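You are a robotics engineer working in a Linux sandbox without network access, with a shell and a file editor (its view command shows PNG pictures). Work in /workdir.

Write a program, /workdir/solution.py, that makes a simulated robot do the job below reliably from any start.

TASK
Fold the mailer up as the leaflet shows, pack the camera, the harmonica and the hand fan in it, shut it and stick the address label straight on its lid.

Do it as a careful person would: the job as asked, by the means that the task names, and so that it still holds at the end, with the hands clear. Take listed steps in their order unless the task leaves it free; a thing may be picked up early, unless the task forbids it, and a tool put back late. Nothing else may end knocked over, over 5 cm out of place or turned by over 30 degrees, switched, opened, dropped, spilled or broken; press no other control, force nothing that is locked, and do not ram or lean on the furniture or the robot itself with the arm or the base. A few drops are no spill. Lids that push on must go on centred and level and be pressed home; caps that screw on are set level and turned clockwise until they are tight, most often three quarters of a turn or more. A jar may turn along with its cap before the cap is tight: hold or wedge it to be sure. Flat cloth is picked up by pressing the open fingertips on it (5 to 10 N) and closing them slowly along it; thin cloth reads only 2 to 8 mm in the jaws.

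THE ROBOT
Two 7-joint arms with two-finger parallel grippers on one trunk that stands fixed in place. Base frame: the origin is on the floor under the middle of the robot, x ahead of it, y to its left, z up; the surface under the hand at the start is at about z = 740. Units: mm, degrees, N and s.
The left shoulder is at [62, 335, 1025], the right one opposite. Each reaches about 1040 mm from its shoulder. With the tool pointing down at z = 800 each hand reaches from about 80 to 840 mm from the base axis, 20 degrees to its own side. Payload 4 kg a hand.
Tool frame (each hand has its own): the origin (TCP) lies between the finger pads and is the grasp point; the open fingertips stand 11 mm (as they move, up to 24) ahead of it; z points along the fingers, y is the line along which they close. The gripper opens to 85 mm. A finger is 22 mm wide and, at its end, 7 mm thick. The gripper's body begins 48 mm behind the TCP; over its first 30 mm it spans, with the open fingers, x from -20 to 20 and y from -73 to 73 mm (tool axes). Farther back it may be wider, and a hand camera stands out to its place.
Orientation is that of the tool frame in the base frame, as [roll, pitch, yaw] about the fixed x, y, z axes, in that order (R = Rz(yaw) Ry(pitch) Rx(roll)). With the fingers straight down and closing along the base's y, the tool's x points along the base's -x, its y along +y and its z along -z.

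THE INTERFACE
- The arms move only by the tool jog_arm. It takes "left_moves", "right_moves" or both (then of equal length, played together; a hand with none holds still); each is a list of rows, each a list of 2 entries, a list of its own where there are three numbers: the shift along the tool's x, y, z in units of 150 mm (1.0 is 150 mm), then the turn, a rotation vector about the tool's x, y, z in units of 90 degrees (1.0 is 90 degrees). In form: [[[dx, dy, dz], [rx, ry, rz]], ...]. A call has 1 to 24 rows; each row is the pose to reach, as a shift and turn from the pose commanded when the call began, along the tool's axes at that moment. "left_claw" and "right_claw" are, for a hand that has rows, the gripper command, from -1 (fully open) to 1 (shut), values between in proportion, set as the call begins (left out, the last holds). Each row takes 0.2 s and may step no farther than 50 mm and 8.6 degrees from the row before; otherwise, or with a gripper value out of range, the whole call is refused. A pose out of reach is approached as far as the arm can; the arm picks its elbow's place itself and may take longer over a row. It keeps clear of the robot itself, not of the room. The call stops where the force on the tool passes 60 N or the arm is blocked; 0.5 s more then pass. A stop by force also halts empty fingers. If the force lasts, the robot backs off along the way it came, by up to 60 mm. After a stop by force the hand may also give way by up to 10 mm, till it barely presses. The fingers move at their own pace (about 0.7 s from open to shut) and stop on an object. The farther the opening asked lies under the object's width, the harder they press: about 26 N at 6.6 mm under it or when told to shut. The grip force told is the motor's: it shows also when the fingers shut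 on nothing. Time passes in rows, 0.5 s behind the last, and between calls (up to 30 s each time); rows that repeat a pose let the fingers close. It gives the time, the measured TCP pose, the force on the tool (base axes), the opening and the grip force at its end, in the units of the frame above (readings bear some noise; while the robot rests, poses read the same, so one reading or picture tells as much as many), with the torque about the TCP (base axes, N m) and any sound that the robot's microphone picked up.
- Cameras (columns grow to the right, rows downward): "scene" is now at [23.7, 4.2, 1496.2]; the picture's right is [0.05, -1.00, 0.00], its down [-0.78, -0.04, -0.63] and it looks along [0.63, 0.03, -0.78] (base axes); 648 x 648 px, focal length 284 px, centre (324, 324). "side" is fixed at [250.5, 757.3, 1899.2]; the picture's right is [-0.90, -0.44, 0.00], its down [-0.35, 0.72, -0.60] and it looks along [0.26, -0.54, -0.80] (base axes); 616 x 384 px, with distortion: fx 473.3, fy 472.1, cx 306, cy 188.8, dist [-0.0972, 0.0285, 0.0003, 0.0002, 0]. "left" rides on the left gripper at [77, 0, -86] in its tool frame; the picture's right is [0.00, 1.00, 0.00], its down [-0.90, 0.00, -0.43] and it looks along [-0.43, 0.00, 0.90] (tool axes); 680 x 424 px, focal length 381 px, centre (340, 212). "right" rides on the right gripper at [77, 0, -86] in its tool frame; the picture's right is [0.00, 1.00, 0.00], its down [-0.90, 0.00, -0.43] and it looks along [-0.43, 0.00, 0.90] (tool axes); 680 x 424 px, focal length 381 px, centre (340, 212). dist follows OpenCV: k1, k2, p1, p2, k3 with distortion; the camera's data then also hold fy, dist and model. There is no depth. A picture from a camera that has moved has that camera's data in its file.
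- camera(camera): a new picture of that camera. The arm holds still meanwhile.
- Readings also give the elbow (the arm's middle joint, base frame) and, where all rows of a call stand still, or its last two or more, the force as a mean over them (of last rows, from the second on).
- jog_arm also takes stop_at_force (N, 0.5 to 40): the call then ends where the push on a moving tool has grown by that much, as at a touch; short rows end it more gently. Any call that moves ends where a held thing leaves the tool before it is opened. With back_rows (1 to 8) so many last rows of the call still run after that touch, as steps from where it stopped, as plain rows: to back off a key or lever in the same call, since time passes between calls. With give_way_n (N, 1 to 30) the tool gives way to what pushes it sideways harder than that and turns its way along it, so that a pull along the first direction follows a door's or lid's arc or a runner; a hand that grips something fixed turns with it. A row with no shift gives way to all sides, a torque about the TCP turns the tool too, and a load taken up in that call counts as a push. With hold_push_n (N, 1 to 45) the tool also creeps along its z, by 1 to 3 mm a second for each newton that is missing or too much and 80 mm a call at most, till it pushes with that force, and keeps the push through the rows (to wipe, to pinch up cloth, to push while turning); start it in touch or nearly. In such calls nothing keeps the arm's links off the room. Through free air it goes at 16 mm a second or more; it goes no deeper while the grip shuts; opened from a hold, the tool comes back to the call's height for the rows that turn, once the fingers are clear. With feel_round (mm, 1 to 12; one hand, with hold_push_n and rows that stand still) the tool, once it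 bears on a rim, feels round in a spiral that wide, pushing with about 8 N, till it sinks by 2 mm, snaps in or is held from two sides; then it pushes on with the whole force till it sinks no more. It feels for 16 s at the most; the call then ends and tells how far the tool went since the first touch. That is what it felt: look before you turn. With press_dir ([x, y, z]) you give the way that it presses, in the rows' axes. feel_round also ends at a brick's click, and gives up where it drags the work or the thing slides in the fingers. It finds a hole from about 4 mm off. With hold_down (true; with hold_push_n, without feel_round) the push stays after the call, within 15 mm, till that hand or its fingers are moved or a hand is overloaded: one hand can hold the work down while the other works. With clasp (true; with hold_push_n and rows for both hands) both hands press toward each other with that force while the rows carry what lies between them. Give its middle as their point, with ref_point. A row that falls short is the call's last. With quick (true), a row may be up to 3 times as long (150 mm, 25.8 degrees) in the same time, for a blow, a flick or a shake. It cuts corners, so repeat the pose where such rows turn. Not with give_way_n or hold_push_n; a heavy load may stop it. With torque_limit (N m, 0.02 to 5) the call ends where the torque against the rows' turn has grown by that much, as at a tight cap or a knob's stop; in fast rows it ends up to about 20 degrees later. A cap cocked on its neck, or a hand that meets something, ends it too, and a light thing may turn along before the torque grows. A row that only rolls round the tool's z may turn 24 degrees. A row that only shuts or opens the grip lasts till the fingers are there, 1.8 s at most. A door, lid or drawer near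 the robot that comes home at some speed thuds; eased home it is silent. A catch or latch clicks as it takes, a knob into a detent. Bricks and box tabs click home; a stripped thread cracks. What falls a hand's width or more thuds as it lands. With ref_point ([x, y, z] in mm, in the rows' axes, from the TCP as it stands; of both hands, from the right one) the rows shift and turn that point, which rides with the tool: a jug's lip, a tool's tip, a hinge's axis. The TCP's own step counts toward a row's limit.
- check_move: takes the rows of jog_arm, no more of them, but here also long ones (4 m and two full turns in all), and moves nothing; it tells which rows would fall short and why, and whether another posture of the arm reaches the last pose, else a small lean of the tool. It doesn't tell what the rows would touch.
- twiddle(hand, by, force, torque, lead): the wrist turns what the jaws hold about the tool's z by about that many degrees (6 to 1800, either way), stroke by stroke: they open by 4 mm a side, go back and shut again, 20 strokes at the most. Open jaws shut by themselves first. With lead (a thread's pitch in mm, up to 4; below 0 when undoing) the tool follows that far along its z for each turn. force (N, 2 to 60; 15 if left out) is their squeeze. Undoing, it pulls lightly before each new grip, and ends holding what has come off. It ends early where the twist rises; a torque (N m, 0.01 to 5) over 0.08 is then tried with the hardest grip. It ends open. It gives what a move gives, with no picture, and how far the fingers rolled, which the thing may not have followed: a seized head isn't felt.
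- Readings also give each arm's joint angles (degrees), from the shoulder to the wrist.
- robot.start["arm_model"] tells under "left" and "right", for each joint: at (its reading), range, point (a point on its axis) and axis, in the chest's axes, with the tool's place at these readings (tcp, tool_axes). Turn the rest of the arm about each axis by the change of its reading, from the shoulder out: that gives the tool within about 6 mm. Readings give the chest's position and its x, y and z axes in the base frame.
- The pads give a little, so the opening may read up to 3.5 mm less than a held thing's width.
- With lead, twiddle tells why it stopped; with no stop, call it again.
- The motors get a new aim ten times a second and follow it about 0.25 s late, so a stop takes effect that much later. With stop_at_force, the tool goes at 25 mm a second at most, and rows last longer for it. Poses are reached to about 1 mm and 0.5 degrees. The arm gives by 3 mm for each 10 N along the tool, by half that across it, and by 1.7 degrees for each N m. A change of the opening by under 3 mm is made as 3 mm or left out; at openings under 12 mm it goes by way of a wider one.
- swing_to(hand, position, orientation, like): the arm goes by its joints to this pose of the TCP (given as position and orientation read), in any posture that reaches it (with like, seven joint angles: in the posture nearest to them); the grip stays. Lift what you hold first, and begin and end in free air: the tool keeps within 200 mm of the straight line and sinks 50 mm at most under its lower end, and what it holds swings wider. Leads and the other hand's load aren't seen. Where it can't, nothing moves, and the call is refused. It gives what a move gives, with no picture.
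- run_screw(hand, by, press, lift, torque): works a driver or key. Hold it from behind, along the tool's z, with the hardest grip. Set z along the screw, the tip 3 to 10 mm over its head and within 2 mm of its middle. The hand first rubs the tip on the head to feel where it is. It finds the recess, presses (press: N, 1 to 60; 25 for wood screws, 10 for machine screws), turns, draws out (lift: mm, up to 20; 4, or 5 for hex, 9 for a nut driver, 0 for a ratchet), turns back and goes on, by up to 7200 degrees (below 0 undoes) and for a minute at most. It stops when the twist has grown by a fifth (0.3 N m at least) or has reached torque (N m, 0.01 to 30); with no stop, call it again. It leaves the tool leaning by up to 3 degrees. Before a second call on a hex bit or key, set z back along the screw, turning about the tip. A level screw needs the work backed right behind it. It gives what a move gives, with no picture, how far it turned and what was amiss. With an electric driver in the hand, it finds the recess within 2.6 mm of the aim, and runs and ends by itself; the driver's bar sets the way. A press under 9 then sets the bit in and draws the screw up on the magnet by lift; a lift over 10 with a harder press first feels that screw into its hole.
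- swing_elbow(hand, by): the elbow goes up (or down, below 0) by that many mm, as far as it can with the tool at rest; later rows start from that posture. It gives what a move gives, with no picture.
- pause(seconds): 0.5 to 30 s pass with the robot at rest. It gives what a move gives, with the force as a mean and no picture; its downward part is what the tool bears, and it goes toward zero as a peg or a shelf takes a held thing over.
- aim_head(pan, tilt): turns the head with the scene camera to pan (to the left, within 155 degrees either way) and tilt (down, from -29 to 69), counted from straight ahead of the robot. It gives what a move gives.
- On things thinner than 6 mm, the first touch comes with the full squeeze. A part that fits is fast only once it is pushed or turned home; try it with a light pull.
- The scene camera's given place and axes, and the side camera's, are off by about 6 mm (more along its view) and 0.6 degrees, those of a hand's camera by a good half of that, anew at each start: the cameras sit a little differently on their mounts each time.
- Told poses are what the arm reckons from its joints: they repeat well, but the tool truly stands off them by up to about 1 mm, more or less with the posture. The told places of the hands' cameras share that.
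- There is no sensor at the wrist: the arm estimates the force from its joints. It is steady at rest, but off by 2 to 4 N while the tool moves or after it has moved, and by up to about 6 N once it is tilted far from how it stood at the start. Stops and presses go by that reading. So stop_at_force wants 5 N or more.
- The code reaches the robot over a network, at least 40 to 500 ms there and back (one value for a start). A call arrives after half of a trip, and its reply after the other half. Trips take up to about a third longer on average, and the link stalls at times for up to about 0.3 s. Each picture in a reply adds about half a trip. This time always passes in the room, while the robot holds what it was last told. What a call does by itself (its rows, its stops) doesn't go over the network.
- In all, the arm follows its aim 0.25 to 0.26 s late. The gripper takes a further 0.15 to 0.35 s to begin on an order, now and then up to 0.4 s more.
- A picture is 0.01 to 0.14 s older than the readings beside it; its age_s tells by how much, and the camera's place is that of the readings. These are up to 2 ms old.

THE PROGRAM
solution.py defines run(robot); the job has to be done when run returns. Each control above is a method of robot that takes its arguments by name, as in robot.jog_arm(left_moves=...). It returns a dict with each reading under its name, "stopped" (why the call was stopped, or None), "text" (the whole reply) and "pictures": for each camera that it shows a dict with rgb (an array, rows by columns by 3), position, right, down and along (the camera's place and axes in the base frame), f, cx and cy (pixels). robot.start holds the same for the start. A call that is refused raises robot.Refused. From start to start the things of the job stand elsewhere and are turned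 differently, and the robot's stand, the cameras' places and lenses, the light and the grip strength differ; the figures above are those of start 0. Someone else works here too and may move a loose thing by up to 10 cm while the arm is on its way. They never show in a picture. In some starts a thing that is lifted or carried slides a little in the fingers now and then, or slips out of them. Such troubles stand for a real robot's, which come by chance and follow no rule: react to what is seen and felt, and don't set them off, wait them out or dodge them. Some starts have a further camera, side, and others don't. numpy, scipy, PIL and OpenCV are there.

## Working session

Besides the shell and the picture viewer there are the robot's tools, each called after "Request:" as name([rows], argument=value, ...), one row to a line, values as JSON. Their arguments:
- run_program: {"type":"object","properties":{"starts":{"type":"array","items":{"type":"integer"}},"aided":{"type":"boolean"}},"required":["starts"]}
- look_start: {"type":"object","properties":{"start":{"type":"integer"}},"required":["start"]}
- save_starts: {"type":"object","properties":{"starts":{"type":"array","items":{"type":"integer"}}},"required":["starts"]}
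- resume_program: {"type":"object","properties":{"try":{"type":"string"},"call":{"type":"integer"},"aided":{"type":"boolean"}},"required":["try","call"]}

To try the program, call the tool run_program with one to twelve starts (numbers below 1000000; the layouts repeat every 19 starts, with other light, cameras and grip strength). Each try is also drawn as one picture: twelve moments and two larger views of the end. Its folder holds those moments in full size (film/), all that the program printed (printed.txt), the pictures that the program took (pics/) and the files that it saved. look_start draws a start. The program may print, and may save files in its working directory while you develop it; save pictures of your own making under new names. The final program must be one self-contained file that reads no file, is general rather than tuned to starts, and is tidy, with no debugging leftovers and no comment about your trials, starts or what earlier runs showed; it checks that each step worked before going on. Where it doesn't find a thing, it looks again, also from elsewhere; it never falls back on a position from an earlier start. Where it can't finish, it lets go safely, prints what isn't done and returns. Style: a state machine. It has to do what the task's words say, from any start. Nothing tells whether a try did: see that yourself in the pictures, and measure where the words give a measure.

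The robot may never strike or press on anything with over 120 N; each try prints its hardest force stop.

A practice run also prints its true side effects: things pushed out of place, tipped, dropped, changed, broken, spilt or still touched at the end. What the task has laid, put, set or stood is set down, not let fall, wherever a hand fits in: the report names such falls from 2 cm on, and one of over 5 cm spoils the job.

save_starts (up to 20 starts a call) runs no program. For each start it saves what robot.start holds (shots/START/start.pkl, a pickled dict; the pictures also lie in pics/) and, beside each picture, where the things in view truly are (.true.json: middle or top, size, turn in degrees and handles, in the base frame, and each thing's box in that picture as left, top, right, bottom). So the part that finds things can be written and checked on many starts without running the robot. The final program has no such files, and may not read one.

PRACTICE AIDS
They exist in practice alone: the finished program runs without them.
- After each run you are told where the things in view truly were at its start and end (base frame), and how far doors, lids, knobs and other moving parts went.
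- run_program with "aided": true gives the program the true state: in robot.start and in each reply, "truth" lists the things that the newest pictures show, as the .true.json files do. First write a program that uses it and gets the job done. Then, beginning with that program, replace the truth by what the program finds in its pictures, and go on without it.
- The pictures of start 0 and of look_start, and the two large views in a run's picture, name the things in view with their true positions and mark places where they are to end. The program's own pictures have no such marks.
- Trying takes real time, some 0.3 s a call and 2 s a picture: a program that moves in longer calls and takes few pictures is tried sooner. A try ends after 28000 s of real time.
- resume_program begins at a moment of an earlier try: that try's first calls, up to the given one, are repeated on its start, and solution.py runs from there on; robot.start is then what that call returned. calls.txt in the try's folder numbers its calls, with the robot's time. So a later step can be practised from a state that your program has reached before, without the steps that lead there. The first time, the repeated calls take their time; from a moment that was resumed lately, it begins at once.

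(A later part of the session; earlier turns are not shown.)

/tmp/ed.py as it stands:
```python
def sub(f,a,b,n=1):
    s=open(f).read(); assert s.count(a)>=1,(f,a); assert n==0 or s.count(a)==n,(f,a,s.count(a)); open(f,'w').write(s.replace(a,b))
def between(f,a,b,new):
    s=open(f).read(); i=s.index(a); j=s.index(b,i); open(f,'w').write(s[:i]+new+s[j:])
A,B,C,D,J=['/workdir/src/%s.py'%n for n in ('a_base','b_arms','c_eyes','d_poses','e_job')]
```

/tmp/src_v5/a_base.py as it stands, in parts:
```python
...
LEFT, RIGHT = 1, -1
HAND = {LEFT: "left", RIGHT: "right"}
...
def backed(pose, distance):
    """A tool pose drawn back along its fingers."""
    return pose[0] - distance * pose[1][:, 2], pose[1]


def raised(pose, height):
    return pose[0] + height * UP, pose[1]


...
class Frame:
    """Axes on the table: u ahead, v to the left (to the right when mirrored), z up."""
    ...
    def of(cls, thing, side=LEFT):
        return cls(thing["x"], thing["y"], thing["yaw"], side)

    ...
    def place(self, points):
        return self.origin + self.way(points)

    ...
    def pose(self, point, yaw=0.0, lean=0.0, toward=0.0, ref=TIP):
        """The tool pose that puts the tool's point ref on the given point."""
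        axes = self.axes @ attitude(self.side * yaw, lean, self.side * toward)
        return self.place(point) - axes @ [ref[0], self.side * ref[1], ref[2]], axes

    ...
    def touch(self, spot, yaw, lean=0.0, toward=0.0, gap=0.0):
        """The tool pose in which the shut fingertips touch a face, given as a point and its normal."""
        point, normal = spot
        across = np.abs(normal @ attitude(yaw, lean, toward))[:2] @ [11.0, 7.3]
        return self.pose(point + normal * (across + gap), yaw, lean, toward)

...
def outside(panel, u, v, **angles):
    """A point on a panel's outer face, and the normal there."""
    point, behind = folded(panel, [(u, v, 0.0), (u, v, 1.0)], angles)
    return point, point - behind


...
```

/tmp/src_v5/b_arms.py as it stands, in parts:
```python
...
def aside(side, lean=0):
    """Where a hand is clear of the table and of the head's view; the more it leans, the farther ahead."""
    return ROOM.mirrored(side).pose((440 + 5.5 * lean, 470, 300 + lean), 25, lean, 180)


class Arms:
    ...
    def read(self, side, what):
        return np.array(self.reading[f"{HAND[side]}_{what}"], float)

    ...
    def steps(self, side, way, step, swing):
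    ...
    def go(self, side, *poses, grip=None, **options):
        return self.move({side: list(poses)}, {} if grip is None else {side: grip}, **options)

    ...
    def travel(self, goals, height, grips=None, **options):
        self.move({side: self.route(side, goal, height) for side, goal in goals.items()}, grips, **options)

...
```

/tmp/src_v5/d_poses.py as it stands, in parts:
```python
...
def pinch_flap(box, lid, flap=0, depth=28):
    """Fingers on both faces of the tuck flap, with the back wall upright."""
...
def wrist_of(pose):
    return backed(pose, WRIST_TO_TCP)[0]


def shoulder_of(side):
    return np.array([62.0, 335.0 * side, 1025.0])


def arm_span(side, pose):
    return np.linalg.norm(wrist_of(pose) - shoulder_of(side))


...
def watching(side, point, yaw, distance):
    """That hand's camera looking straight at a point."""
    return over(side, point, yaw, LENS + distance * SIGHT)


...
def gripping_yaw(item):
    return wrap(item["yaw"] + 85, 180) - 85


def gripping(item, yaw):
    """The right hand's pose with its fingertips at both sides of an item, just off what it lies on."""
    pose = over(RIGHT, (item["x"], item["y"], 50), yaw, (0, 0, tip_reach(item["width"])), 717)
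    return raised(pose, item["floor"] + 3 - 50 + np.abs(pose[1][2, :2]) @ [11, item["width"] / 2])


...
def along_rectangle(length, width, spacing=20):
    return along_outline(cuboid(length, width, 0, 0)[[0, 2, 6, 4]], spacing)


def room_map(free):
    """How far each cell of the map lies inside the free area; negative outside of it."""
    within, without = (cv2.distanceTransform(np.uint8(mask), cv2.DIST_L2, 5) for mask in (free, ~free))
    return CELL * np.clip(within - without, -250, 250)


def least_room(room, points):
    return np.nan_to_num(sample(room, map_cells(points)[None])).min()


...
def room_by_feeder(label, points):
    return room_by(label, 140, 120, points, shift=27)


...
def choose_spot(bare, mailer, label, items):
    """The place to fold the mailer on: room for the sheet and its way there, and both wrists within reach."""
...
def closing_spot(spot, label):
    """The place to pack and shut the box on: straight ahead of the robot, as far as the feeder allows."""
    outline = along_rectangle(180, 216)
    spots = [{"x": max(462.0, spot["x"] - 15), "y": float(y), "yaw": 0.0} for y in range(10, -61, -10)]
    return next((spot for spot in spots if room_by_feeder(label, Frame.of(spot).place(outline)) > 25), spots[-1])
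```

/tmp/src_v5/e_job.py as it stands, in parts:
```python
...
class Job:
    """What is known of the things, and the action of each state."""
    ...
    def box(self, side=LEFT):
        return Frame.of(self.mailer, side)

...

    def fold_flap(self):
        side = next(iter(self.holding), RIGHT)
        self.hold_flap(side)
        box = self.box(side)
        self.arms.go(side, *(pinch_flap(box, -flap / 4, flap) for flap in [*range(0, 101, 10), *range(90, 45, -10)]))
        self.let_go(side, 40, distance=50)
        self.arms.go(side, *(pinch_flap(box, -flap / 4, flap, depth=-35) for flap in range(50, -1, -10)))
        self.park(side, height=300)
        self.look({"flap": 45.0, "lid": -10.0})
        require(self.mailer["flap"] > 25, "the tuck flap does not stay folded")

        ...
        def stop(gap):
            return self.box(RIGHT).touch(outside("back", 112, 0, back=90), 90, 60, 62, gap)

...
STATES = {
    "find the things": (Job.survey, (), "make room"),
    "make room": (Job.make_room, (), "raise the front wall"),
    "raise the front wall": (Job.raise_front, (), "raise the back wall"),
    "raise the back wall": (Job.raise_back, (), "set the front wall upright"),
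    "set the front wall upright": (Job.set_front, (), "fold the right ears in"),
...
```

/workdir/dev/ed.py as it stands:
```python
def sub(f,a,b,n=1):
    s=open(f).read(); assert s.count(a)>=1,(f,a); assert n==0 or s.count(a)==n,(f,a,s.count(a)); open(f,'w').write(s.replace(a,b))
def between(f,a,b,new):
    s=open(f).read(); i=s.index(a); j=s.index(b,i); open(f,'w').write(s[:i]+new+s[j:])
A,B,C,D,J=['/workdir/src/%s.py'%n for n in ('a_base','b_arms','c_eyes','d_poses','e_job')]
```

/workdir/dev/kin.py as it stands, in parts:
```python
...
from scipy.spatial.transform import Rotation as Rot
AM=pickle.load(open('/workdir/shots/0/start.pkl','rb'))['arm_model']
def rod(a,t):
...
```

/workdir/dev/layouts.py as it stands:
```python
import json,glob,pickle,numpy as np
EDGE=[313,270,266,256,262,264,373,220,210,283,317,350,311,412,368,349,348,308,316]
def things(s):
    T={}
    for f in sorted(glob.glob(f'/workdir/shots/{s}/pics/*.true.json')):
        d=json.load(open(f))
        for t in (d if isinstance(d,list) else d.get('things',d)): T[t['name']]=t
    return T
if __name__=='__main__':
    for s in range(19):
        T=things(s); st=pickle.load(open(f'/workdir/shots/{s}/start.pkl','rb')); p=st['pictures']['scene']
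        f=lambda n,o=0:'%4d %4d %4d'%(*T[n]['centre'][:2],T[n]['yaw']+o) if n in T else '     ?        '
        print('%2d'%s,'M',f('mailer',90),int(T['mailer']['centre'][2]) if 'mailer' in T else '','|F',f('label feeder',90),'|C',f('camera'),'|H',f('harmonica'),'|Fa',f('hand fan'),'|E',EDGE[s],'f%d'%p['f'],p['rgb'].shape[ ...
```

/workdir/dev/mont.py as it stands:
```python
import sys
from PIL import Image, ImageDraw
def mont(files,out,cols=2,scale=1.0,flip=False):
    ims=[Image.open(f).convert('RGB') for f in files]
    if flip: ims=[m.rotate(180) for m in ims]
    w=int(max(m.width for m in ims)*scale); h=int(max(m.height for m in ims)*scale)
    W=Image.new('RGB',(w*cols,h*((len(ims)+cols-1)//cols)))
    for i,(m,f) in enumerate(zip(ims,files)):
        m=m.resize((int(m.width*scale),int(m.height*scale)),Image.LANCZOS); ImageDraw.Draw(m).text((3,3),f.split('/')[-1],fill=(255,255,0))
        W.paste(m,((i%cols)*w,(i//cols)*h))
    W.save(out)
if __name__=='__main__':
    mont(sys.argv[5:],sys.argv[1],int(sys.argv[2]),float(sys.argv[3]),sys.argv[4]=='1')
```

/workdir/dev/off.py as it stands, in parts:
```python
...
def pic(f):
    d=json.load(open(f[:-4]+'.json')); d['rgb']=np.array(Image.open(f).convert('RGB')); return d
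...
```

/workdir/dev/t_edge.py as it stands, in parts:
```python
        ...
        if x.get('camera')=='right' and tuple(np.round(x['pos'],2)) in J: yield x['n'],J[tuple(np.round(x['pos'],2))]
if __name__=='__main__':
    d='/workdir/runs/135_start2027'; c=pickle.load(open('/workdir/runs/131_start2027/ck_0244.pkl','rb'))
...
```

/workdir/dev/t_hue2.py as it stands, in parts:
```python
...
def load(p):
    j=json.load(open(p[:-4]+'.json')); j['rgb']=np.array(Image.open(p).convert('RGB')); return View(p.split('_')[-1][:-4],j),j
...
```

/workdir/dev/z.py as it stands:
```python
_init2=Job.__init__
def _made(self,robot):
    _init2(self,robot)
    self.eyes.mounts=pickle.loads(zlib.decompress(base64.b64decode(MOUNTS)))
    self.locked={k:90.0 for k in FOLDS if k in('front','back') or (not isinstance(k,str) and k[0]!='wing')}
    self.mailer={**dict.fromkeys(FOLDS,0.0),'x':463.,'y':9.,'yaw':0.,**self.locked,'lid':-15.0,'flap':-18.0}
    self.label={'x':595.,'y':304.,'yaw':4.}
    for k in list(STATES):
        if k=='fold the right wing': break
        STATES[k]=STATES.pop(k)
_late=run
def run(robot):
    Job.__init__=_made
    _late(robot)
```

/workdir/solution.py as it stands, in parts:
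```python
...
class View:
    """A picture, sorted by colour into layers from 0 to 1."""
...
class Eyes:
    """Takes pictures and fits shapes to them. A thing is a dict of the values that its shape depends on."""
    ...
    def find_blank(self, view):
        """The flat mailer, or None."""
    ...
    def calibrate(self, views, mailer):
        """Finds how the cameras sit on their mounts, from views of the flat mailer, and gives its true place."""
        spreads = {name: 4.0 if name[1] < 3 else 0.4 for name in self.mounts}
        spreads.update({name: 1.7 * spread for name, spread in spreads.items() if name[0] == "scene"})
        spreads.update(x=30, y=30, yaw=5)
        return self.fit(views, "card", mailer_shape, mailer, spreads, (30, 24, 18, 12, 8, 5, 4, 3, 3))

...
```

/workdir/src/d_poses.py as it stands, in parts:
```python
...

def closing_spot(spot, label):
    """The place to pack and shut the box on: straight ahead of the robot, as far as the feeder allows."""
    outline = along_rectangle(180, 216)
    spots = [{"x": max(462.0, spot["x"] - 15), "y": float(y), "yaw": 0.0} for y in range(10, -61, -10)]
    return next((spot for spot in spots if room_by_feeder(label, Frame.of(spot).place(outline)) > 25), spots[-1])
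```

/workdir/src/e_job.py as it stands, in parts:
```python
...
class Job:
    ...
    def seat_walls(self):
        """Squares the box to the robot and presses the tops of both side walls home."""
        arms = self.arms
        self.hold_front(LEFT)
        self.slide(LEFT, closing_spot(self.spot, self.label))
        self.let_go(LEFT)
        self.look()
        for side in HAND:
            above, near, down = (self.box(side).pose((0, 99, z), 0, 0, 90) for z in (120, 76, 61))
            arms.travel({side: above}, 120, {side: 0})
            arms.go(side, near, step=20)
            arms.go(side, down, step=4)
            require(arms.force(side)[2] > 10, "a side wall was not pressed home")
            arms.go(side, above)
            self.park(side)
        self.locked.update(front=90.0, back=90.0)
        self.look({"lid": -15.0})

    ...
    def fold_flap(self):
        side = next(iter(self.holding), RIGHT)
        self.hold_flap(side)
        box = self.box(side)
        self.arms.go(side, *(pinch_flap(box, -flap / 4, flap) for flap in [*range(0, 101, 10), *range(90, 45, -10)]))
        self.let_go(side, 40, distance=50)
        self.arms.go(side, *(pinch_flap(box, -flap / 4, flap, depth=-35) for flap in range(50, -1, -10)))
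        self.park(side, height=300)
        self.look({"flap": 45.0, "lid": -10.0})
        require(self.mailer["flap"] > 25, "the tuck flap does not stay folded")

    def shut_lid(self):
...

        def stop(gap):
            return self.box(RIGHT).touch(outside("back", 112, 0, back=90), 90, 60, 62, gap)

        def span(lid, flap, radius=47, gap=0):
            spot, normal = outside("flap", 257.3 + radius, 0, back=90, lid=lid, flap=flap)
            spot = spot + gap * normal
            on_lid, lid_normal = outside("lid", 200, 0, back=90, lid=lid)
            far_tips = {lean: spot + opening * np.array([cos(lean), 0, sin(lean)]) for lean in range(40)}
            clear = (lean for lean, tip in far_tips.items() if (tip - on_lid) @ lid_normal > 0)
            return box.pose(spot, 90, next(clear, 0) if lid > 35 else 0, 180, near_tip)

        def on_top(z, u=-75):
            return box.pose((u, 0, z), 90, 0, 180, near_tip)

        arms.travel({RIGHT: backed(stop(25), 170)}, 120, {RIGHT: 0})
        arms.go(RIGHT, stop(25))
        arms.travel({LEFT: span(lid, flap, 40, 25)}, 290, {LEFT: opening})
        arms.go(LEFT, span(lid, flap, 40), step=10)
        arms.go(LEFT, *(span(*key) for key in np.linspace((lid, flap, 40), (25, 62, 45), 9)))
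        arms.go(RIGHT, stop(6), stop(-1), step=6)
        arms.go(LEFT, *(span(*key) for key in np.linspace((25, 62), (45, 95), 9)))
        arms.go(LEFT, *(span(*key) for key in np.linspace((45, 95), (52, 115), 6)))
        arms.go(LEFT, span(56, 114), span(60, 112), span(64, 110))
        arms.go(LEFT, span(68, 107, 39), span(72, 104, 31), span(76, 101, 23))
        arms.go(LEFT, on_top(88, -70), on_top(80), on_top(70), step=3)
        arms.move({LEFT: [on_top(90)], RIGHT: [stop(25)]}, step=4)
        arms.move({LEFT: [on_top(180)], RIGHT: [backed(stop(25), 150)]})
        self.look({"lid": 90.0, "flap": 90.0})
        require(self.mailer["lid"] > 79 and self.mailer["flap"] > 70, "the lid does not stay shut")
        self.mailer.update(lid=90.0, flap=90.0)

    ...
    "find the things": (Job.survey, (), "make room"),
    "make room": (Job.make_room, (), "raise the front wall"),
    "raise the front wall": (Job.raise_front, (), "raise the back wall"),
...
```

```bash
cd /workdir && cat > /tmp/e.py <<'EOF'
exec(open('/workdir/dev/ed.py').read())
s=open(D).read(); i=s.index('def closing_spot')
open(D,'w').write(s[:i]+'''def closing_spot(bare, spot, label):
    """The place to pack and shut the box on: straight ahead, and as near as the table's edge and the feeder allow."""
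    table_room, base, outline = room_map(bare), along_rectangle(120, 200), along_rectangle(180, 216)
    distances = np.linspace(462, max(462, spot["x"] - 15), 12)
    x = next((x for x in distances if least_room(table_room, Frame(x, 10, 0).place(base)) > 0), distances[-1])
    spots = [{"x": float(x), "y": float(y), "yaw": 0.0} for y in range(10, -61, -10)]
    return next((spot for spot in spots if room_by_feeder(label, Frame.of(spot).place(outline)) > 25), spots[-1])
''')
sub(J,'closing_spot(self.spot, self.label)','closing_spot(self.bare, self.spot, self.label)')
sub(J,'''        def stop(gap):
            return self.box(RIGHT).touch(outside("back", 112, 0, back=90), 90, 60, 62, gap)
''','''        def stop(gap, away=0):
            point, normal = outside("back", 112, 0, back=90)
            return self.box(RIGHT).touch((point + away * np.array([0.12, 0.9, 0.45]), normal), 90, 60, 62, gap)
''')
sub(J,'backed(stop(25), 170)','stop(25, 170)')
sub(J,'backed(stop(25), 150)','stop(25, 170)')
sub(J,'next(clear, 0) if lid > 35 else 0, 180, near_tip)','next(clear, 0) if lid > 35 else gap / 3, 180, near_tip)')
sub(J,'''        side = next(iter(self.holding), RIGHT)
''','''        side = RIGHT if arm_span(RIGHT, pinch_flap(self.box(RIGHT), -20, 80)) > 238 else LEFT
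''')
EOF
python3 /tmp/e.py; python3 dev/t_close.py 462,10 462,0 455,0 462,-15 494,6 505,10 505,-30 462,-60 490,-60; cat > dev/t_cs.py <<'EOF'
import pickle,glob,sys
sys.path.insert(0,'/workdir/dev')
from layouts import EDGE
MOCK=1
for f in ('a_base','b_arms','c_eyes','d_poses','e_job'): exec(open(f'/workdir/src/{f}.py').read())
seen=set()
for d in sorted(glob.glob('/workdir/runs/*'))[::-1]:
    s=int(d.split('start')[1]) if 'start' in d else -1
    if s in seen or s<0 or s%19 not in (6,11,13,14,15,16) or int(d.split('/')[-1][:3])<80: continue
    for f in sorted(glob.glob(d+'/ck_*.pkl'))[-1:]:
        j=pickle.load(open(f,'rb'))['job']
        if j.get('bare') is not None and j['spot']:
            seen.add(s); print(s%19,s,EDGE[s%19],j['spot'],closing_spot(j['bare'],j['spot'],j['label']),closing_spot(j['bare'],{'x':516},j['label'])['x'])
for x,y in ((462,10),(462,0),(455,0),(462,-15),(462,-60)):
    print(x,y,[round(arm_span(RIGHT,pinch_flap(Frame(x,y,0,RIGHT),-f/4,f))) for f in range(40,101,10)])
EOF
python3 dev/t_cs.py
```

```text
462,10
    fold the tuck flap {'right near': 255}
462,0
    fold the tuck flap {'right near': 249}
455,0
    fold the tuck flap {'right near': 243, 'right ik [4]': 8}
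462,-15
    fold the tuck flap {'right near': 240, 'right ik [4]': 11}
494,6
505,10
    fold the right wing {'left far': 714}
505,-30
    fold the right wing {'left far': 724}
462,-60
    fold the tuck flap {'right near': 215, 'right ik [4]': 46}
490,-60
    fold the right wing {'left far': 719}
    fold the tuck flap {'right near': 241, 'right ik [4]': 3}
13 2027 412 {'x': 498.0, 'y': 0.0, 'yaw': 0.0} {'x': 479.1818181818182, 'y': 10.0, 'yaw': 0.0} 479.72727272727275
15 2029 349 {'x': 450.0, 'y': -70.0, 'yaw': 0.0} {'x': 462.0, 'y': 10.0, 'yaw': 0.0} 462.0
11 49 350 {'x': 450.0, 'y': 60.0, 'yaw': 0.0} {'x': 462.0, 'y': 10.0, 'yaw': 0.0} 462.0
15 53 349 {'x': 456.0, 'y': -80.0, 'yaw': 0.0} {'x': 462.0, 'y': 10.0, 'yaw': 0.0} 462.0
16 54 348 {'x': 456.0, 'y': 0.0, 'yaw': 0.0} {'x': 462.0, 'y': 10.0, 'yaw': 0.0} 462.0
14 52 368 {'x': 456.0, 'y': -30.0, 'yaw': 0.0} {'x': 462.0, 'y': 10.0, 'yaw': 0.0} 462.0
6 44 373 {'x': 444.0, 'y': -20.0, 'yaw': 0.0} {'x': 462.0, 'y': 10.0, 'yaw': 0.0} 462.0
13 32 412 {'x': 498.0, 'y': 0.0, 'yaw': 0.0} {'x': 479.1818181818182, 'y': 10.0, 'yaw': 0.0} 479.72727272727275
16 16 348 {'x': 456.0, 'y': 0.0, 'yaw': 0.0} {'x': 462.0, 'y': 10.0, 'yaw': 0.0} 462.0
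11 11 350 {'x': 450.0, 'y': 50.0, 'yaw': 0.0} {'x': 462.0, 'y': 10.0, 'yaw': 0.0} 462.0
15 15 349 {'x': 456.0, 'y': -80.0, 'yaw': 0.0} {'x': 462.0, 'y': 10.0, 'yaw': 0.0} 462.0
14 14 368 {'x': 444.0, 'y': -30.0, 'yaw': 0.0} {'x': 462.0, 'y': 10.0, 'yaw': 0.0} 462.0
6 6 373 {'x': 456.0, 'y': -30.0, 'yaw': 0.0} {'x': 462.0, 'y': 10.0, 'yaw': 0.0} 462.0
13 13 412 {'x': 498.0, 'y': 0.0, 'yaw': 0.0} {'x': 479.1818181818182, 'y': 10.0, 'yaw': 0.0} 479.72727272727275
462 10 [411, 375, 340, 309, 282, 264, 255]
462 0 [407, 370, 335, 303, 276, 257, 249]
455 0 [402, 365, 330, 298, 271, 252, 243]
462 -15 [401, 364, 328, 296, 268, 248, 240]
462 -60 [388, 349, 311, 276, 247, 225, 215]
```

```bash
cd /workdir && cat > /tmp/e.py <<'EOF'
exec(open('/workdir/dev/ed.py').read())
sub(J,'pinch_flap(self.box(RIGHT), -20, 80)) > 238','pinch_flap(self.box(RIGHT), -25, 100)) > 242')
EOF
python3 /tmp/e.py; python3 dev/t_close.py 462,-15 462,-40 462,-60 480,-60; ls runs/147_start3015/pics/*.png | head -12 | xargs -n1 basename | tr '\n' ' '
sed -e "s/'x':463.,'y':9.,'yaw':0./'x':494.,'y':6.,'yaw':1./; s/'lid':-15.0,'flap':-18.0/'lid':-8.3,'flap':43.5,('wing',1):93.,('wing',-1):93./; s/'x':595.,'y':304.,'yaw':4./'x':713.,'y':365.,'yaw':-4./; s/fold the right wing/shut the lid/" dev/z.py > dev/z2.py
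python3 - <<'EOF'
exec(open('/workdir/dev/off.py').read())
import base64,zlib
F=[f for f in sorted(glob.glob('/workdir/runs/147_start3015/pics/*.png')) if '/000_' not in f][:5]
W=[View(os.path.basename(f)[:-4].split('_')[1],pic(f)) for f in F]
e=Eyes(None); m=e.find_blank(W[0]); m,q=e.calibrate(W,m); print(q,m['x'],m['y'])
os.system('python3 /workdir/dev/b.py tries=6 "stop=peel the label"')
open('/workdir/solution.py','a').write('\nMOUNTS=%r\n'%base64.b64encode(zlib.compress(pickle.dumps(e.mounts)))+open('/workdir/dev/z2.py').read())
EOF
```

```text
462,-15
    fold the tuck flap {'left near': 259}
462,-40
462,-60
480,-60
000_left.png 000_right.png 000_scene.png 000_side.png 008_scene.png 011_left.png 012_right.png 015_left.png 016_right.png 018_right.png 021_right.png 023_right.png 0.7003179650238474 505.5959139053121 -29.064124707208872
```

Request:
resume_program(try="147_start3015", call=345)

```text
start 3015: the program ran to its end; ended at 687 s after 19 calls; force stops 0; side effects: none; picture: runs/148_start3015/film.png
truly, at the start (base frame, mm): mailer middle [505.0, -29.0, 741.0], turned -90.0 degrees; camera middle [814.0, -415.0, 750.0], turned 115.0 degrees; mailer inside top [509.0, -29.0, 743.0], turned -90.0 degrees; harmonica middle [621.0, -341.0, 749.0], turned -19.0 degrees; hand fan middle [853.0, -231.0, 748.0], turned -142.0 degrees; address label middle [713.0, 365.0, 815.0], turned -94.0 degrees; mailer right inner wall middle [504.0, -242.0, 741.0], turned to 0.0 degrees (shut 90.0, open 0.0); mailer left front ear middle [409.0, 100.0, 741.0], turned to -0.0 degrees (shut 90.0, open 0.0); mailer left outer wall middle [506.0, 109.0, 741.0], turned to 0.0 degrees (shut 90.0, open 0.0); mailer right wall top middle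 [504.0, -205.0, 741.0], turned to 0.0 degrees (shut 90.0, open 0.0); mailer left wall top middle [506.0, 147.0, 741.0], turned to 0.0 degrees (shut 90.0, open 0.0); mailer front wall middle [407.0, -29.0, 741.0], turned to 0.0 degrees (shut 90.0, open 0.0); mailer left inner wall middle [507.0, 184.0, 741.0], turned to 0.0 degrees (shut 90.0, open 0.0); mailer right outer wall middle [505.0, -167.0, 741.0], turned to 0.0 degrees (shut 90.0, open 0.0); mailer left back ear middle [603.0, 99.0, 741.0], turned to 0.0 degrees (shut 90.0, open 0.0); mailer right back ear middle [602.0, -159.0, 741.0], turned to 0.0 degrees (shut 90.0, open 0.0)
truly, at the end (base frame, mm): mailer middle [488.0, 6.0, 741.0], turned -89.0 degrees; camera middle [491.0, 32.0, 753.0], turned -180.0 degrees; mailer inside top [492.0, 6.0, 743.0], turned -89.0 degrees; harmonica middle [493.0, -29.0, 752.0], turned 1.0 degrees; hand fan middle [479.0, 6.0, 771.0], turned -90.0 degrees; address label middle [713.0, 365.0, 815.0], turned -94.0 degrees; mailer right wall top middle [489.0, -94.0, 811.0], turned to 89.2 degrees (shut 90.0, open 0.0); mailer left wall top middle [487.0, 106.0, 811.0], turned to 89.5 degrees (shut 90.0, open 0.0); mailer right outer wall middle [489.0, -98.0, 776.0], turned to 89.6 degrees (shut 90.0, open 0.0); mailer left outer wall middle [487.0, 110.0, 776.0], turned to 89.6 degrees (shut 90.0, open 0.0); mailer right lid wing middle [489.0, -84.0, 782.0], turned to 93.8 degrees (shut 90.0, open 0.0); mailer left lid wing middle [488.0, 97.0, 782.0], turned to 93.2 degrees (shut 90.0, open 0.0); mailer right front ear middle [453.0, -94.0, 775.0], turned to 89.6 degrees (shut 90.0, open 0.0); mailer right inner wall middle [489.0, -90.0, 777.0], turned to 90.2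 degrees (shut 90.0, open 0.0); mailer left front ear middle [452.0, 106.0, 775.0], turned to 89.6 degrees (shut 90.0, open 0.0); mailer left inner wall middle [487.0, 102.0, 777.0], turned to 89.9 degrees (shut 90.0, open 0.0)
truly, parts that move: mailer right inner wall turns from 90 (shut) to 0 (open) degrees: 0 at the start, 0 to 106.8 on the way, 90.2 at the end; mailer left front ear turns from 90 (shut) to 0 (open) degrees: -0 at the start, -78.7 to 172 on the way, 89.6 at the end; mailer left outer wall turns from 90 (shut) to 0 (open) degrees: 0 at the start, 0 to 90.4 on the way, 89.6 at the end; mailer right wall top turns from 90 (shut) to 0 (open) degrees: 0 at the start, 0 to 98.7 on the way, 89.2 at the end; mailer left wall top turns from 90 (shut) to 0 (open) degrees: 0 at the start, -1.1 to 98 on the way, 89.5 at the end; mailer front wall turns from 90 (shut) to 0 (open) degrees: 0 at the start, -0.3 to 161.4 on the way, 89.2 at the end; mailer left inner wall turns from 90 (shut) to 0 (open) degrees: 0 at the start, 0 to 106.1 on the way, 89.9 at the end; mailer right outer wall turns from 90 (shut) to 0 (open) degrees: 0 at the start, 0 to 90.4 on the way, 89.6 at the end
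  #19 [488 6 1.0] flap=83
peel the label #19 t687
FAILS []
```

```bash
cd /workdir && python3 - <<'EOF'
import json,numpy as np
for e in map(json.loads,open('/workdir/runs/148_start3015/log.jsonl')):
    if e['control']=='jog_arm': print(e['n'],np.round(e['left_position']),e['left_contact_force'],np.round(e['right_position']),e['right_contact_force'],e['short'],e['left_joint angles'][3::2],e['right_joint angles'][3::2])
EOF
cat > dev/w.py <<'EOF'
closing_spot=lambda *a:{'x':462.,'y':-40.,'yaw':0.}
EOF
python3 dev/b.py 131_start2018 "press the walls" tries=6 x=w
```

```text
1 [ 455.  239. 1060.] [-0.2, 1.3, -2.4] [ 619. -166.  886.] [0.3, -0.5, -0.9] [] [96.0, 67.3] [39.5, 104.5]
2 [ 455.  239. 1060.] [-0.3, 0.9, -2.3] [ 626. -163.  878.] [-0.8, 0.1, -0.1] [] [96.0, 67.3] [35.0, 105.7]
3 [ 455.  239. 1060.] [-0.5, 0.8, -2.5] [603. -11. 801.] [0.7, -1.6, -0.4] [] [96.0, 67.4] [42.9, 89.0]
4 [ 605.    8. 1001.] [0.5, -0.4, -1.1] [604. -11. 802.] [-1.2, -0.7, 0.2] [] [51.6, 82.0] [43.0, 88.8]
5 [587.   9. 983.] [2.6, 0.2, 0.3] [604. -10. 802.] [-1.3, -0.7, -0.1] [] [46.5, 88.9] [43.0, 88.8]
6 [494.   7. 943.] [2.4, -0.5, 0.4] [604. -10. 802.] [-1.3, -0.4, -0.1] [] [73.6, 72.6] [43.0, 88.8]
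7 [494.   7. 943.] [2.1, 0.1, 0.5] [578. -11. 801.] [0.3, -0.3, -1.1] [] [73.5, 72.7] [52.8, 84.7]
8 [471.   6. 881.] [-2.4, 2.6, 2.9] [578. -11. 801.] [0.4, -0.6, -1.3] [] [84.0, 61.1] [52.7, 84.7]
9 [479.   6. 860.] [-3.8, 2.3, 3.6] [578. -11. 801.] [1.4, -0.7, -1.4] [] [87.0, 55.8] [52.7, 84.7]
10 [466.   6. 845.] [-1.0, 0.5, 1.3] [578. -11. 801.] [2.0, -0.6, -1.3] [] [101.9, 39.2] [52.7, 84.8]
11 [466.   6. 840.] [-0.8, 0.4, 4.5] [578. -11. 801.] [1.8, -0.9, -1.5] [] [94.1, 47.7] [52.7, 84.8]
12 [452.   7. 826.] [1.3, 0.0, 4.6] [577. -11. 802.] [-0.6, -0.6, -0.7] [] [90.1, 53.0] [52.8, 84.7]
13 [452.   6. 846.] [1.0, 0.2, -2.2] [603. -10. 802.] [-1.7, 0.3, -0.9] [] [89.0, 55.5] [43.1, 88.4]
14 [452.   6. 936.] [1.1, 0.8, -1.1] [ 626. -164.  879.] [-0.4, 0.6, -2.1] [] [82.1, 67.9] [35.4, 105.5]
15 [ 469.  237. 1058.] [-0.8, 0.6, -2.2] [ 475. -222. 1052.] [0.4, -1.2, -0.1] [] [93.6, 68.8] [93.7, 97.7]
16 [ 469.  237. 1058.] [-0.5, 0.7, -2.1] [ 469. -225. 1058.] [0.0, -1.0, 0.1] [] [93.7, 68.8] [94.6, 98.2]
resume 131_start2018 call 270 press the walls home
```

Request:
resume_program(try="131_start2018", call=270)

```text
start 2018: the program ran to its end; ended at 868 s after 194 calls; force stops 0; side effects: none; picture: runs/149_start2018/film.png
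truly, at the start (base frame, mm): mailer middle [546.0, -128.0, 741.0], turned -42.0 degrees; camera middle [398.0, -498.0, 750.0], turned -142.0 degrees; mailer inside top [548.0, -125.0, 743.0], turned -42.0 degrees; harmonica middle [504.0, -377.0, 749.0], turned -69.0 degrees; hand fan middle [638.0, -416.0, 748.0], turned 122.0 degrees; address label middle [385.0, 234.0, 815.0], turned -102.0 degrees; mailer left inner wall middle [386.0, 14.0, 741.0], turned to 0.0 degrees (shut 90.0, open 0.0); mailer left wall top middle [414.0, -11.0, 741.0], turned to 0.0 degrees (shut 90.0, open 0.0); mailer left outer wall middle [443.0, -36.0, 741.0], turned to 0.0 degrees (shut 90.0, open 0.0); mailer left front ear middle [385.0, -115.0, 741.0], turned to -0.0 degrees (shut 90.0, open 0.0); mailer left back ear middle [514.0, 31.0, 741.0], turned to 0.0 degrees (shut 90.0, open 0.0); label feeder middle [422.0, 226.0, 777.0], turned -102.0 degrees; mailer right front ear middle [577.0, -286.0, 741.0], turned to -0.0 degrees (shut 90.0, open 0.0); mailer front wall middle [480.0, -201.0, 741.0], turned to 0.0 degrees (shut 90.0, open 0.0); mailer left lid wing middle [588.0, 97.0, 741.0], turned to 0.0 degrees (shut 90.0, open 0.0); mailer back wall middle [611.0, -54.0, 741.0], turned to -0.0 degrees (shut 90.0, open 0.0)
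truly, at the end (base frame, mm): mailer middle [467.0, -46.0, 741.0], turned -91.0 degrees; camera middle [469.0, -20.0, 753.0], turned 0.0 degrees; mailer inside top [471.0, -46.0, 743.0], turned -91.0 degrees; harmonica middle [469.0, -80.0, 752.0], turned 0.0 degrees; hand fan middle [454.0, -43.0, 771.0], turned 92.0 degrees; address label middle [470.0, -45.0, 810.0], turned -90.0 degrees; mailer right wall top middle [466.0, -146.0, 810.0], turned to 90.7 degrees (shut 90.0, open 0.0); mailer left wall top middle [468.0, 54.0, 811.0], turned to 89.4 degrees (shut 90.0, open 0.0); label feeder middle [423.0, 226.0, 777.0], turned -102.0 degrees; mailer right outer wall middle [466.0, -150.0, 776.0], turned to 89.6 degrees (shut 90.0, open 0.0); mailer left lid wing middle [469.0, 45.0, 782.0], turned to 91.5 degrees (shut 90.0, open 0.0); mailer left outer wall middle [468.0, 57.0, 776.0], turned to 89.6 degrees (shut 90.0, open 0.0); mailer right lid wing middle [467.0, -136.0, 782.0], turned to 94.4 degrees (shut 90.0, open 0.0); mailer left front ear middle [433.0, 54.0, 775.0], turned to 89.6 degrees (shut 90.0, open 0.0); mailer right front ear middle [431.0, -146.0, 775.0], turned to 89.6 degrees (shut 90.0, open 0.0); mailer right inner wall middle [466.0, -142.0, 776.0], turned to 88.7 degrees (shut 90.0, open 0.0)
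truly, parts that move: mailer left inner wall turns from 90 (shut) to 0 (open) degrees: 0 at the start, 0 to 107 on the way, 90.1 at the end; mailer left wall top turns from 90 (shut) to 0 (open) degrees: 0 at the start, -0.9 to 98.7 on the way, 89.4 at the end; mailer left outer wall turns from 90 (shut) to 0 (open) degrees: 0 at the start, 0 to 90.4 on the way, 89.6 at the end; mailer left front ear turns from 90 (shut) to 0 (open) degrees: -0 at the start, -78.5 to 169.4 on the way, 89.6 at the end; mailer left back ear turns from 90 (shut) to 0 (open) degrees: 0 at the start, -2.1 to 90 on the way, 89.6 at the end; mailer right front ear turns from 90 (shut) to 0 (open) degrees: -0 at the start, -78.5 to 168.4 on the way, 89.6 at the end; mailer front wall turns from 90 (shut) to 0 (open) degrees: 0 at the start, 0 to 161.4 on the way, 89.4 at the end; mailer left lid wing turns from 90 (shut) to 0 (open) degrees: 0 at the start, 0 to 163.5 on the way, 91.5 at the end
  #444 [467 -46 -0.3] lid=85
  #461 [467 -46 -0.3] lid=85
FAILS []
```

```bash
cd /workdir && tail -22 runs/149_start2018/out.txt; python3 dev/mont.py v/a.png 3 1.0 0 $(ls runs/149_start2018/pics/*.png | tail -3)
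```

```text
  #290 [462 -42 -0.5] lid=-12 Rwing=6
pack the camera #290 t554
  #307 [462 -42 -0.4] lid=-12 Rwing=6
pack the harmonica #307 t583
  #324 [462 -42 -0.5] lid=-12 Rwing=6
pack the hand fan #324 t608
  #341 [462 -42 -0.4] lid=-12 Rwing=6
fold the right wing #341 t634
  #357 [461 -42 -0.5] 
fold the left wing #357 t661
  #363 [461 -43 -0.5] lid=-7
  #379 [461 -44 -0.5] 
fold the tuck flap #379 t696
  #385 [461 -43 -0.6] lid=-7
  #400 [474 -45 0.1] lid=-7 flap=43
shut the lid #400 t730
  #420 [466 -46 -0.3] lid=105
peel the label #420 t772
lay the label on #428 t798
press the label down #435 t816
  #444 [467 -46 -0.3] lid=85
  #461 [467 -46 -0.3] lid=85
```

View /workdir/v/a.png

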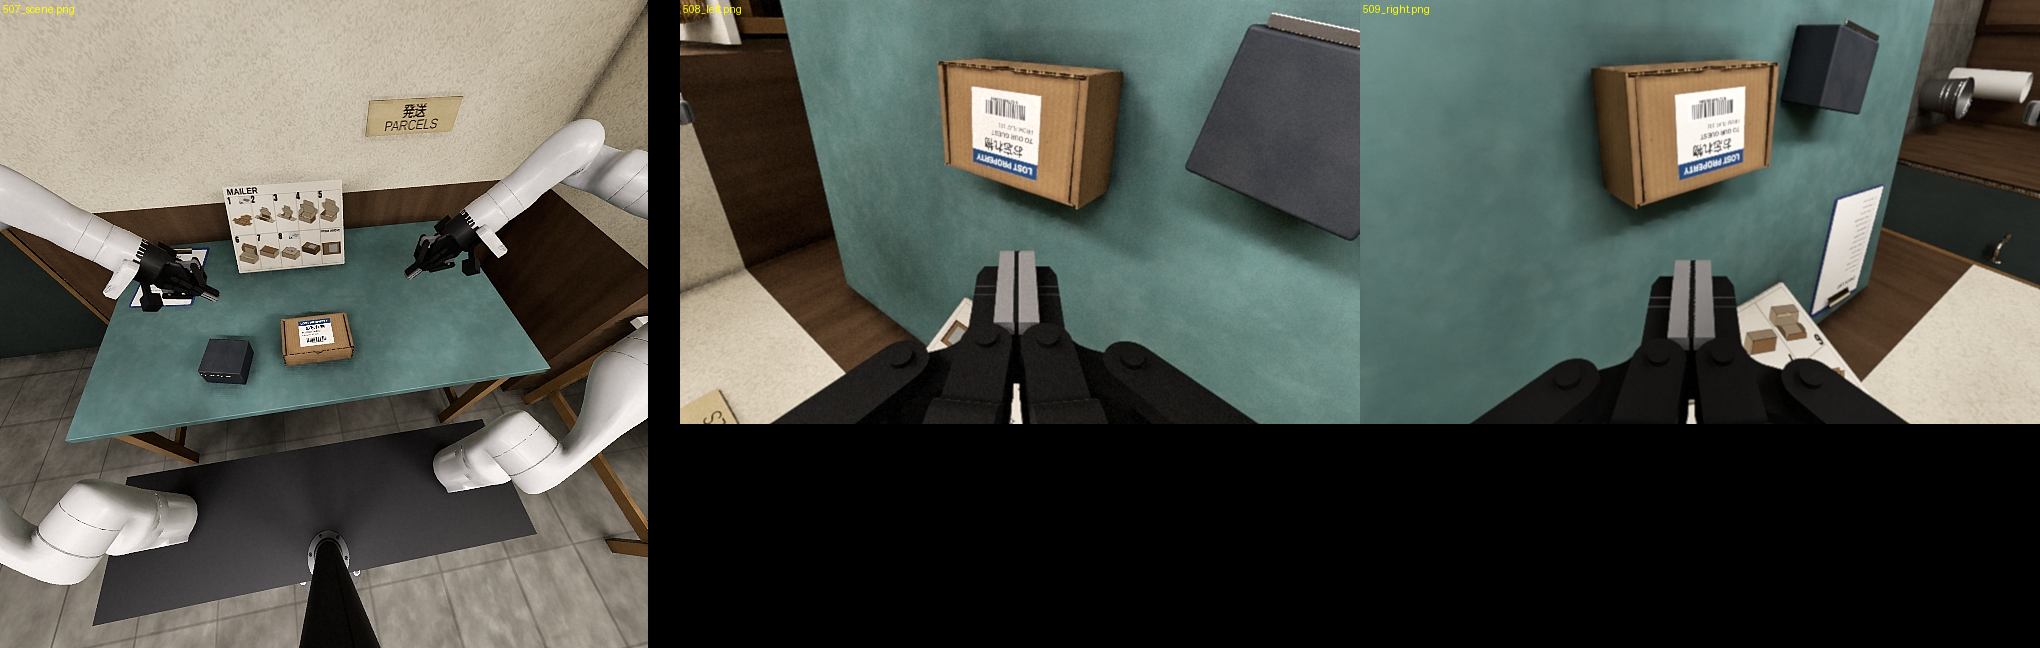

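```bash
cd /workdir && cat > dev/t_whole.py <<'EOF'
"""dry run of the whole job from recorded spots; spans only"""
import sys,pickle,glob,copy
MOCK=1
for f in ('a_base','b_arms','c_eyes','d_poses','e_job'): exec(open(f'/workdir/src/{f}.py').read())
START=pickle.load(open('/workdir/shots/0/start.pkl','rb'))
class R: start=START
def hook(side,pose):
    w=wrist_of(pose)-shoulder_of(side); s=np.linalg.norm(w); return s,math.degrees(math.acos(w@pose[1][:,2]/s))+0.11*s-195
def dry(j,dx=0,dy=0):
    job=Job(R); out={}; vars(job).update(copy.deepcopy({k:v for k,v in j.items() if k in vars(job)})); job.holding={}
    job.spot={**job.spot,'x':job.spot['x']+dx,'y':job.spot['y']+dy}
    a=job.arms; W={s:0 for s in HAND}
    def move(ways,grips=None,step=45.,swing=8.4,**k):
        W.update(grips or {})
        for s,way in ways.items():
            if not way: continue
            for p in a.steps(s,way,45,9):
                sp,h=hook(s,p); d=out.setdefault((state,HAND[s]),[999,0,-99]); d[:]=min(d[0],sp),max(d[1],sp),max(d[2],h)
            a.aim[s]=way[-1]
        return False
    a.move=move; a.wait=lambda s:None; a.opening=lambda s:3; a.force=lambda s:np.array([0,0,12.]); a.wound_up=lambda s:False; a.aim={s:aside(s) for s in HAND}
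    e=job.eyes; e.view=lambda c:None; e.find_label=lambda v:job.label; e.follow=lambda v,b,w:(b,1); e.fit=lambda v,k,s,t,sp:(t,1); e.find_blank=lambda v:None
    job.has=lambda n:True
    def pick(n):
        it=job.items[n]; it.setdefault('floor',0); a.travel({RIGHT:watching(RIGHT,(it['x'],it['y'],0),gripping_yaw(it),260)},110)
        job.grasp=gripping(it,gripping_yaw(it)); a.go(RIGHT,raised(job.grasp,65),job.grasp); job.holding[RIGHT]=n
    job.pick=pick; job.set_down=lambda n,p,g:(a.go(RIGHT,p),job.holding.pop(RIGHT))
    for state in list(STATES)[2:]:
        action,args,_=STATES[state]
        try: action(job,*args)
        except Trouble as t: print('TROUBLE',state,t)
    return out
if __name__=='__main__':
    seen=set()
    for d in sorted(glob.glob('/workdir/runs/*_start*'))[::-1]:
        s=int(d.split('start')[1])%19
        if s in seen or int(d.split('/')[-1][:3])<80: continue
        C=[c for c in (pickle.load(open(f,'rb')) for f in sorted(glob.glob(d+'/ck_*.pkl'))[:5]) if c['state']=='raise the front wall']
        if not C: continue
        seen.add(s); j=C[0]['job']
        j['spot']=choose_spot(j['bare'],j['mailer'],j['label'],j['items'])
        o=dry(j); print(s,list(j['spot'].values()),'; '.join('%s %s %s'%(k[0].replace('the ',''),k[1][0].upper(),' '.join(x for x in ('near%d'%v[0] if v[0]<252 else '','far%d'%v[1] if v[1]>718 else '','hook%d'%v[2] if v[2]>2 else '') if x)) for k,v in o.items() if v[0]<252 or v[1]>718 or v[2]>2),flush=True)
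EOF
time python3 dev/t_whole.py | sort -n
```

```text
0 [456.0, -30.0, 0.0] raise front wall L hook3; peel label L hook9
1 [390.0, -50.0, 0.0] 
2 [396.0, -10.0, 0.0] 
3 [390.0, -50.0, 5.0] 
4 [432.0, -150.0, -15.0] set front wall upright R near247
5 [444.0, 0.0, 0.0] peel label L hook14; lay label on L hook8
6 [444.0, -20.0, 0.0] 
7 [438.0, 0.0, 0.0] 
8 [414.0, -50.0, 0.0] peel label L hook9; lay label on L hook3
9 [432.0, -30.0, 0.0] 
10 [456.0, 0.0, 0.0] raise front wall L hook2
11 [450.0, 60.0, 0.0] raise front wall R hook3
12 [444.0, -100.0, -5.0] raise front wall L hook7
13 [498.0, 0.0, 0.0] raise front wall L hook7; pack camera R far719; pack hand fan R far719
14 [456.0, -30.0, 0.0] raise front wall L hook3; peel label L hook10; lay label on L hook4
15 [450.0, -70.0, 0.0] raise front wall L hook3; pack hand fan R far719
16 [456.0, 0.0, 0.0] raise front wall L hook2
17 [456.0, 0.0, 0.0] raise front wall L hook2
18 [456.0, 0.0, 0.0] raise front wall L hook2; pack hand fan R far718
real	0m30.376s
user	0m29.992s
sys	0m0.177s
```

```bash
cd /workdir && cat > dev/t_short.py <<'EOF'
import glob,json,re,os
for d in sorted(glob.glob('runs/*_start*')):
    if int(d[5:8])<97 or not os.path.exists(d+'/out.txt'): continue
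    S=[(int(m[2]),m[1]) for m in (re.match(r'(\S.*) #(\d+) t',l) for l in open(d+'/out.txt')) if m]
    out={}
    for e in map(json.loads,open(d+'/log.jsonl')):
        if e.get('short'):
            st=[s for n,s in S if n<e['n']]
            t=e['short'][0]; m=re.findall(r'short by ([\d.]+) mm and ([\d.]+)',t); j=re.findall(r'joint (\d)',t)
            out.setdefault(st[-1] if st else '?',[]).append('%s%s j%s %s'%(t[0].upper(),e['n'],''.join(sorted(set(j))),max(float(a) for a,b in m) if m else ''))
    if out: print(d[5:],int(d.split('start')[1])%19,{k[:18]:v[:4] for k,v in out.items()})
EOF
python3 dev/t_short.py | cut -c1-260 | tail -50
```

```text
099_start41 3 {'raise the left wal': ['L136 j4 7.0', 'L139 j4 10.0'], 'lock the left wall': ['L180 j4 4.0']}
104_start55 17 {'pack the harmonica': ['R271 j4 25.0'], 'pack the hand fan': ['R301 j4 20.0']}
125_start1029 3 {'raise the left wal': ['L137 j4 7.0', 'L138 j4 23.0', 'L139 j4 21.0', 'L140 j4 20.0']}
128_start1017 10 {'pack the camera': ['R383 j4 38.0', 'R466 j4 35.0']}
129_start1017 10 {'pack the camera': ['R449 j4 26.0', 'R570 j4 20.0', 'R700 j4 20.0']}
138_start2027 13 {'pack the hand fan': ['R1287 j4 19.0']}
146_start3004 2 {'fold the right win': ['L2 j6 8.0', 'L3 j6 16.0', 'L4 j6 15.0', 'L5 j6 13.0']}
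```

```bash
cd /workdir && cat > /tmp/e.py <<'EOF'
exec(open('/workdir/dev/ed.py').read())
sub(J,'''    def fold_flap(self):
''','''    def fold_flap(self):
        """Folds the tuck flap forward, with the right hand unless the box stands too near to that shoulder."""
''')
EOF
python3 /tmp/e.py; diff /tmp/src_v5/e_job.py src/e_job.py; python3 dev/b.py final && rm -rf /tmp/src_v6 && cp -r src /tmp/src_v6 && python3 -c "import ast;ast.parse(open('solution.py').read())" && awk 'length>120' solution.py | wc -l
```

```text
404c404
<         self.slide(LEFT, closing_spot(self.spot, self.label))
---
>         self.slide(LEFT, closing_spot(self.bare, self.spot, self.label))
636c636,637
<         side = next(iter(self.holding), RIGHT)
---
>         """Folds the tuck flap forward, with the right hand unless the box stands too near to that shoulder."""
>         side = RIGHT if arm_span(RIGHT, pinch_flap(self.box(RIGHT), -25, 100)) > 242 else LEFT
652,653c653,655
<         def stop(gap):
<             return self.box(RIGHT).touch(outside("back", 112, 0, back=90), 90, 60, 62, gap)
---
>         def stop(gap, away=0):
>             point, normal = outside("back", 112, 0, back=90)
>             return self.box(RIGHT).touch((point + away * np.array([0.12, 0.9, 0.45]), normal), 90, 60, 62, gap)
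661c663
<             return box.pose(spot, 90, next(clear, 0) if lid > 35 else 0, 180, near_tip)
---
>             return box.pose(spot, 90, next(clear, 0) if lid > 35 else gap / 3, 180, near_tip)
666c668
<         arms.travel({RIGHT: backed(stop(25), 170)}, 120, {RIGHT: 0})
---
>         arms.travel({RIGHT: stop(25, 170)}, 120, {RIGHT: 0})
678c680
<         arms.move({LEFT: [on_top(180)], RIGHT: [backed(stop(25), 150)]})
---
>         arms.move({LEFT: [on_top(180)], RIGHT: [stop(25, 170)]})
0
```

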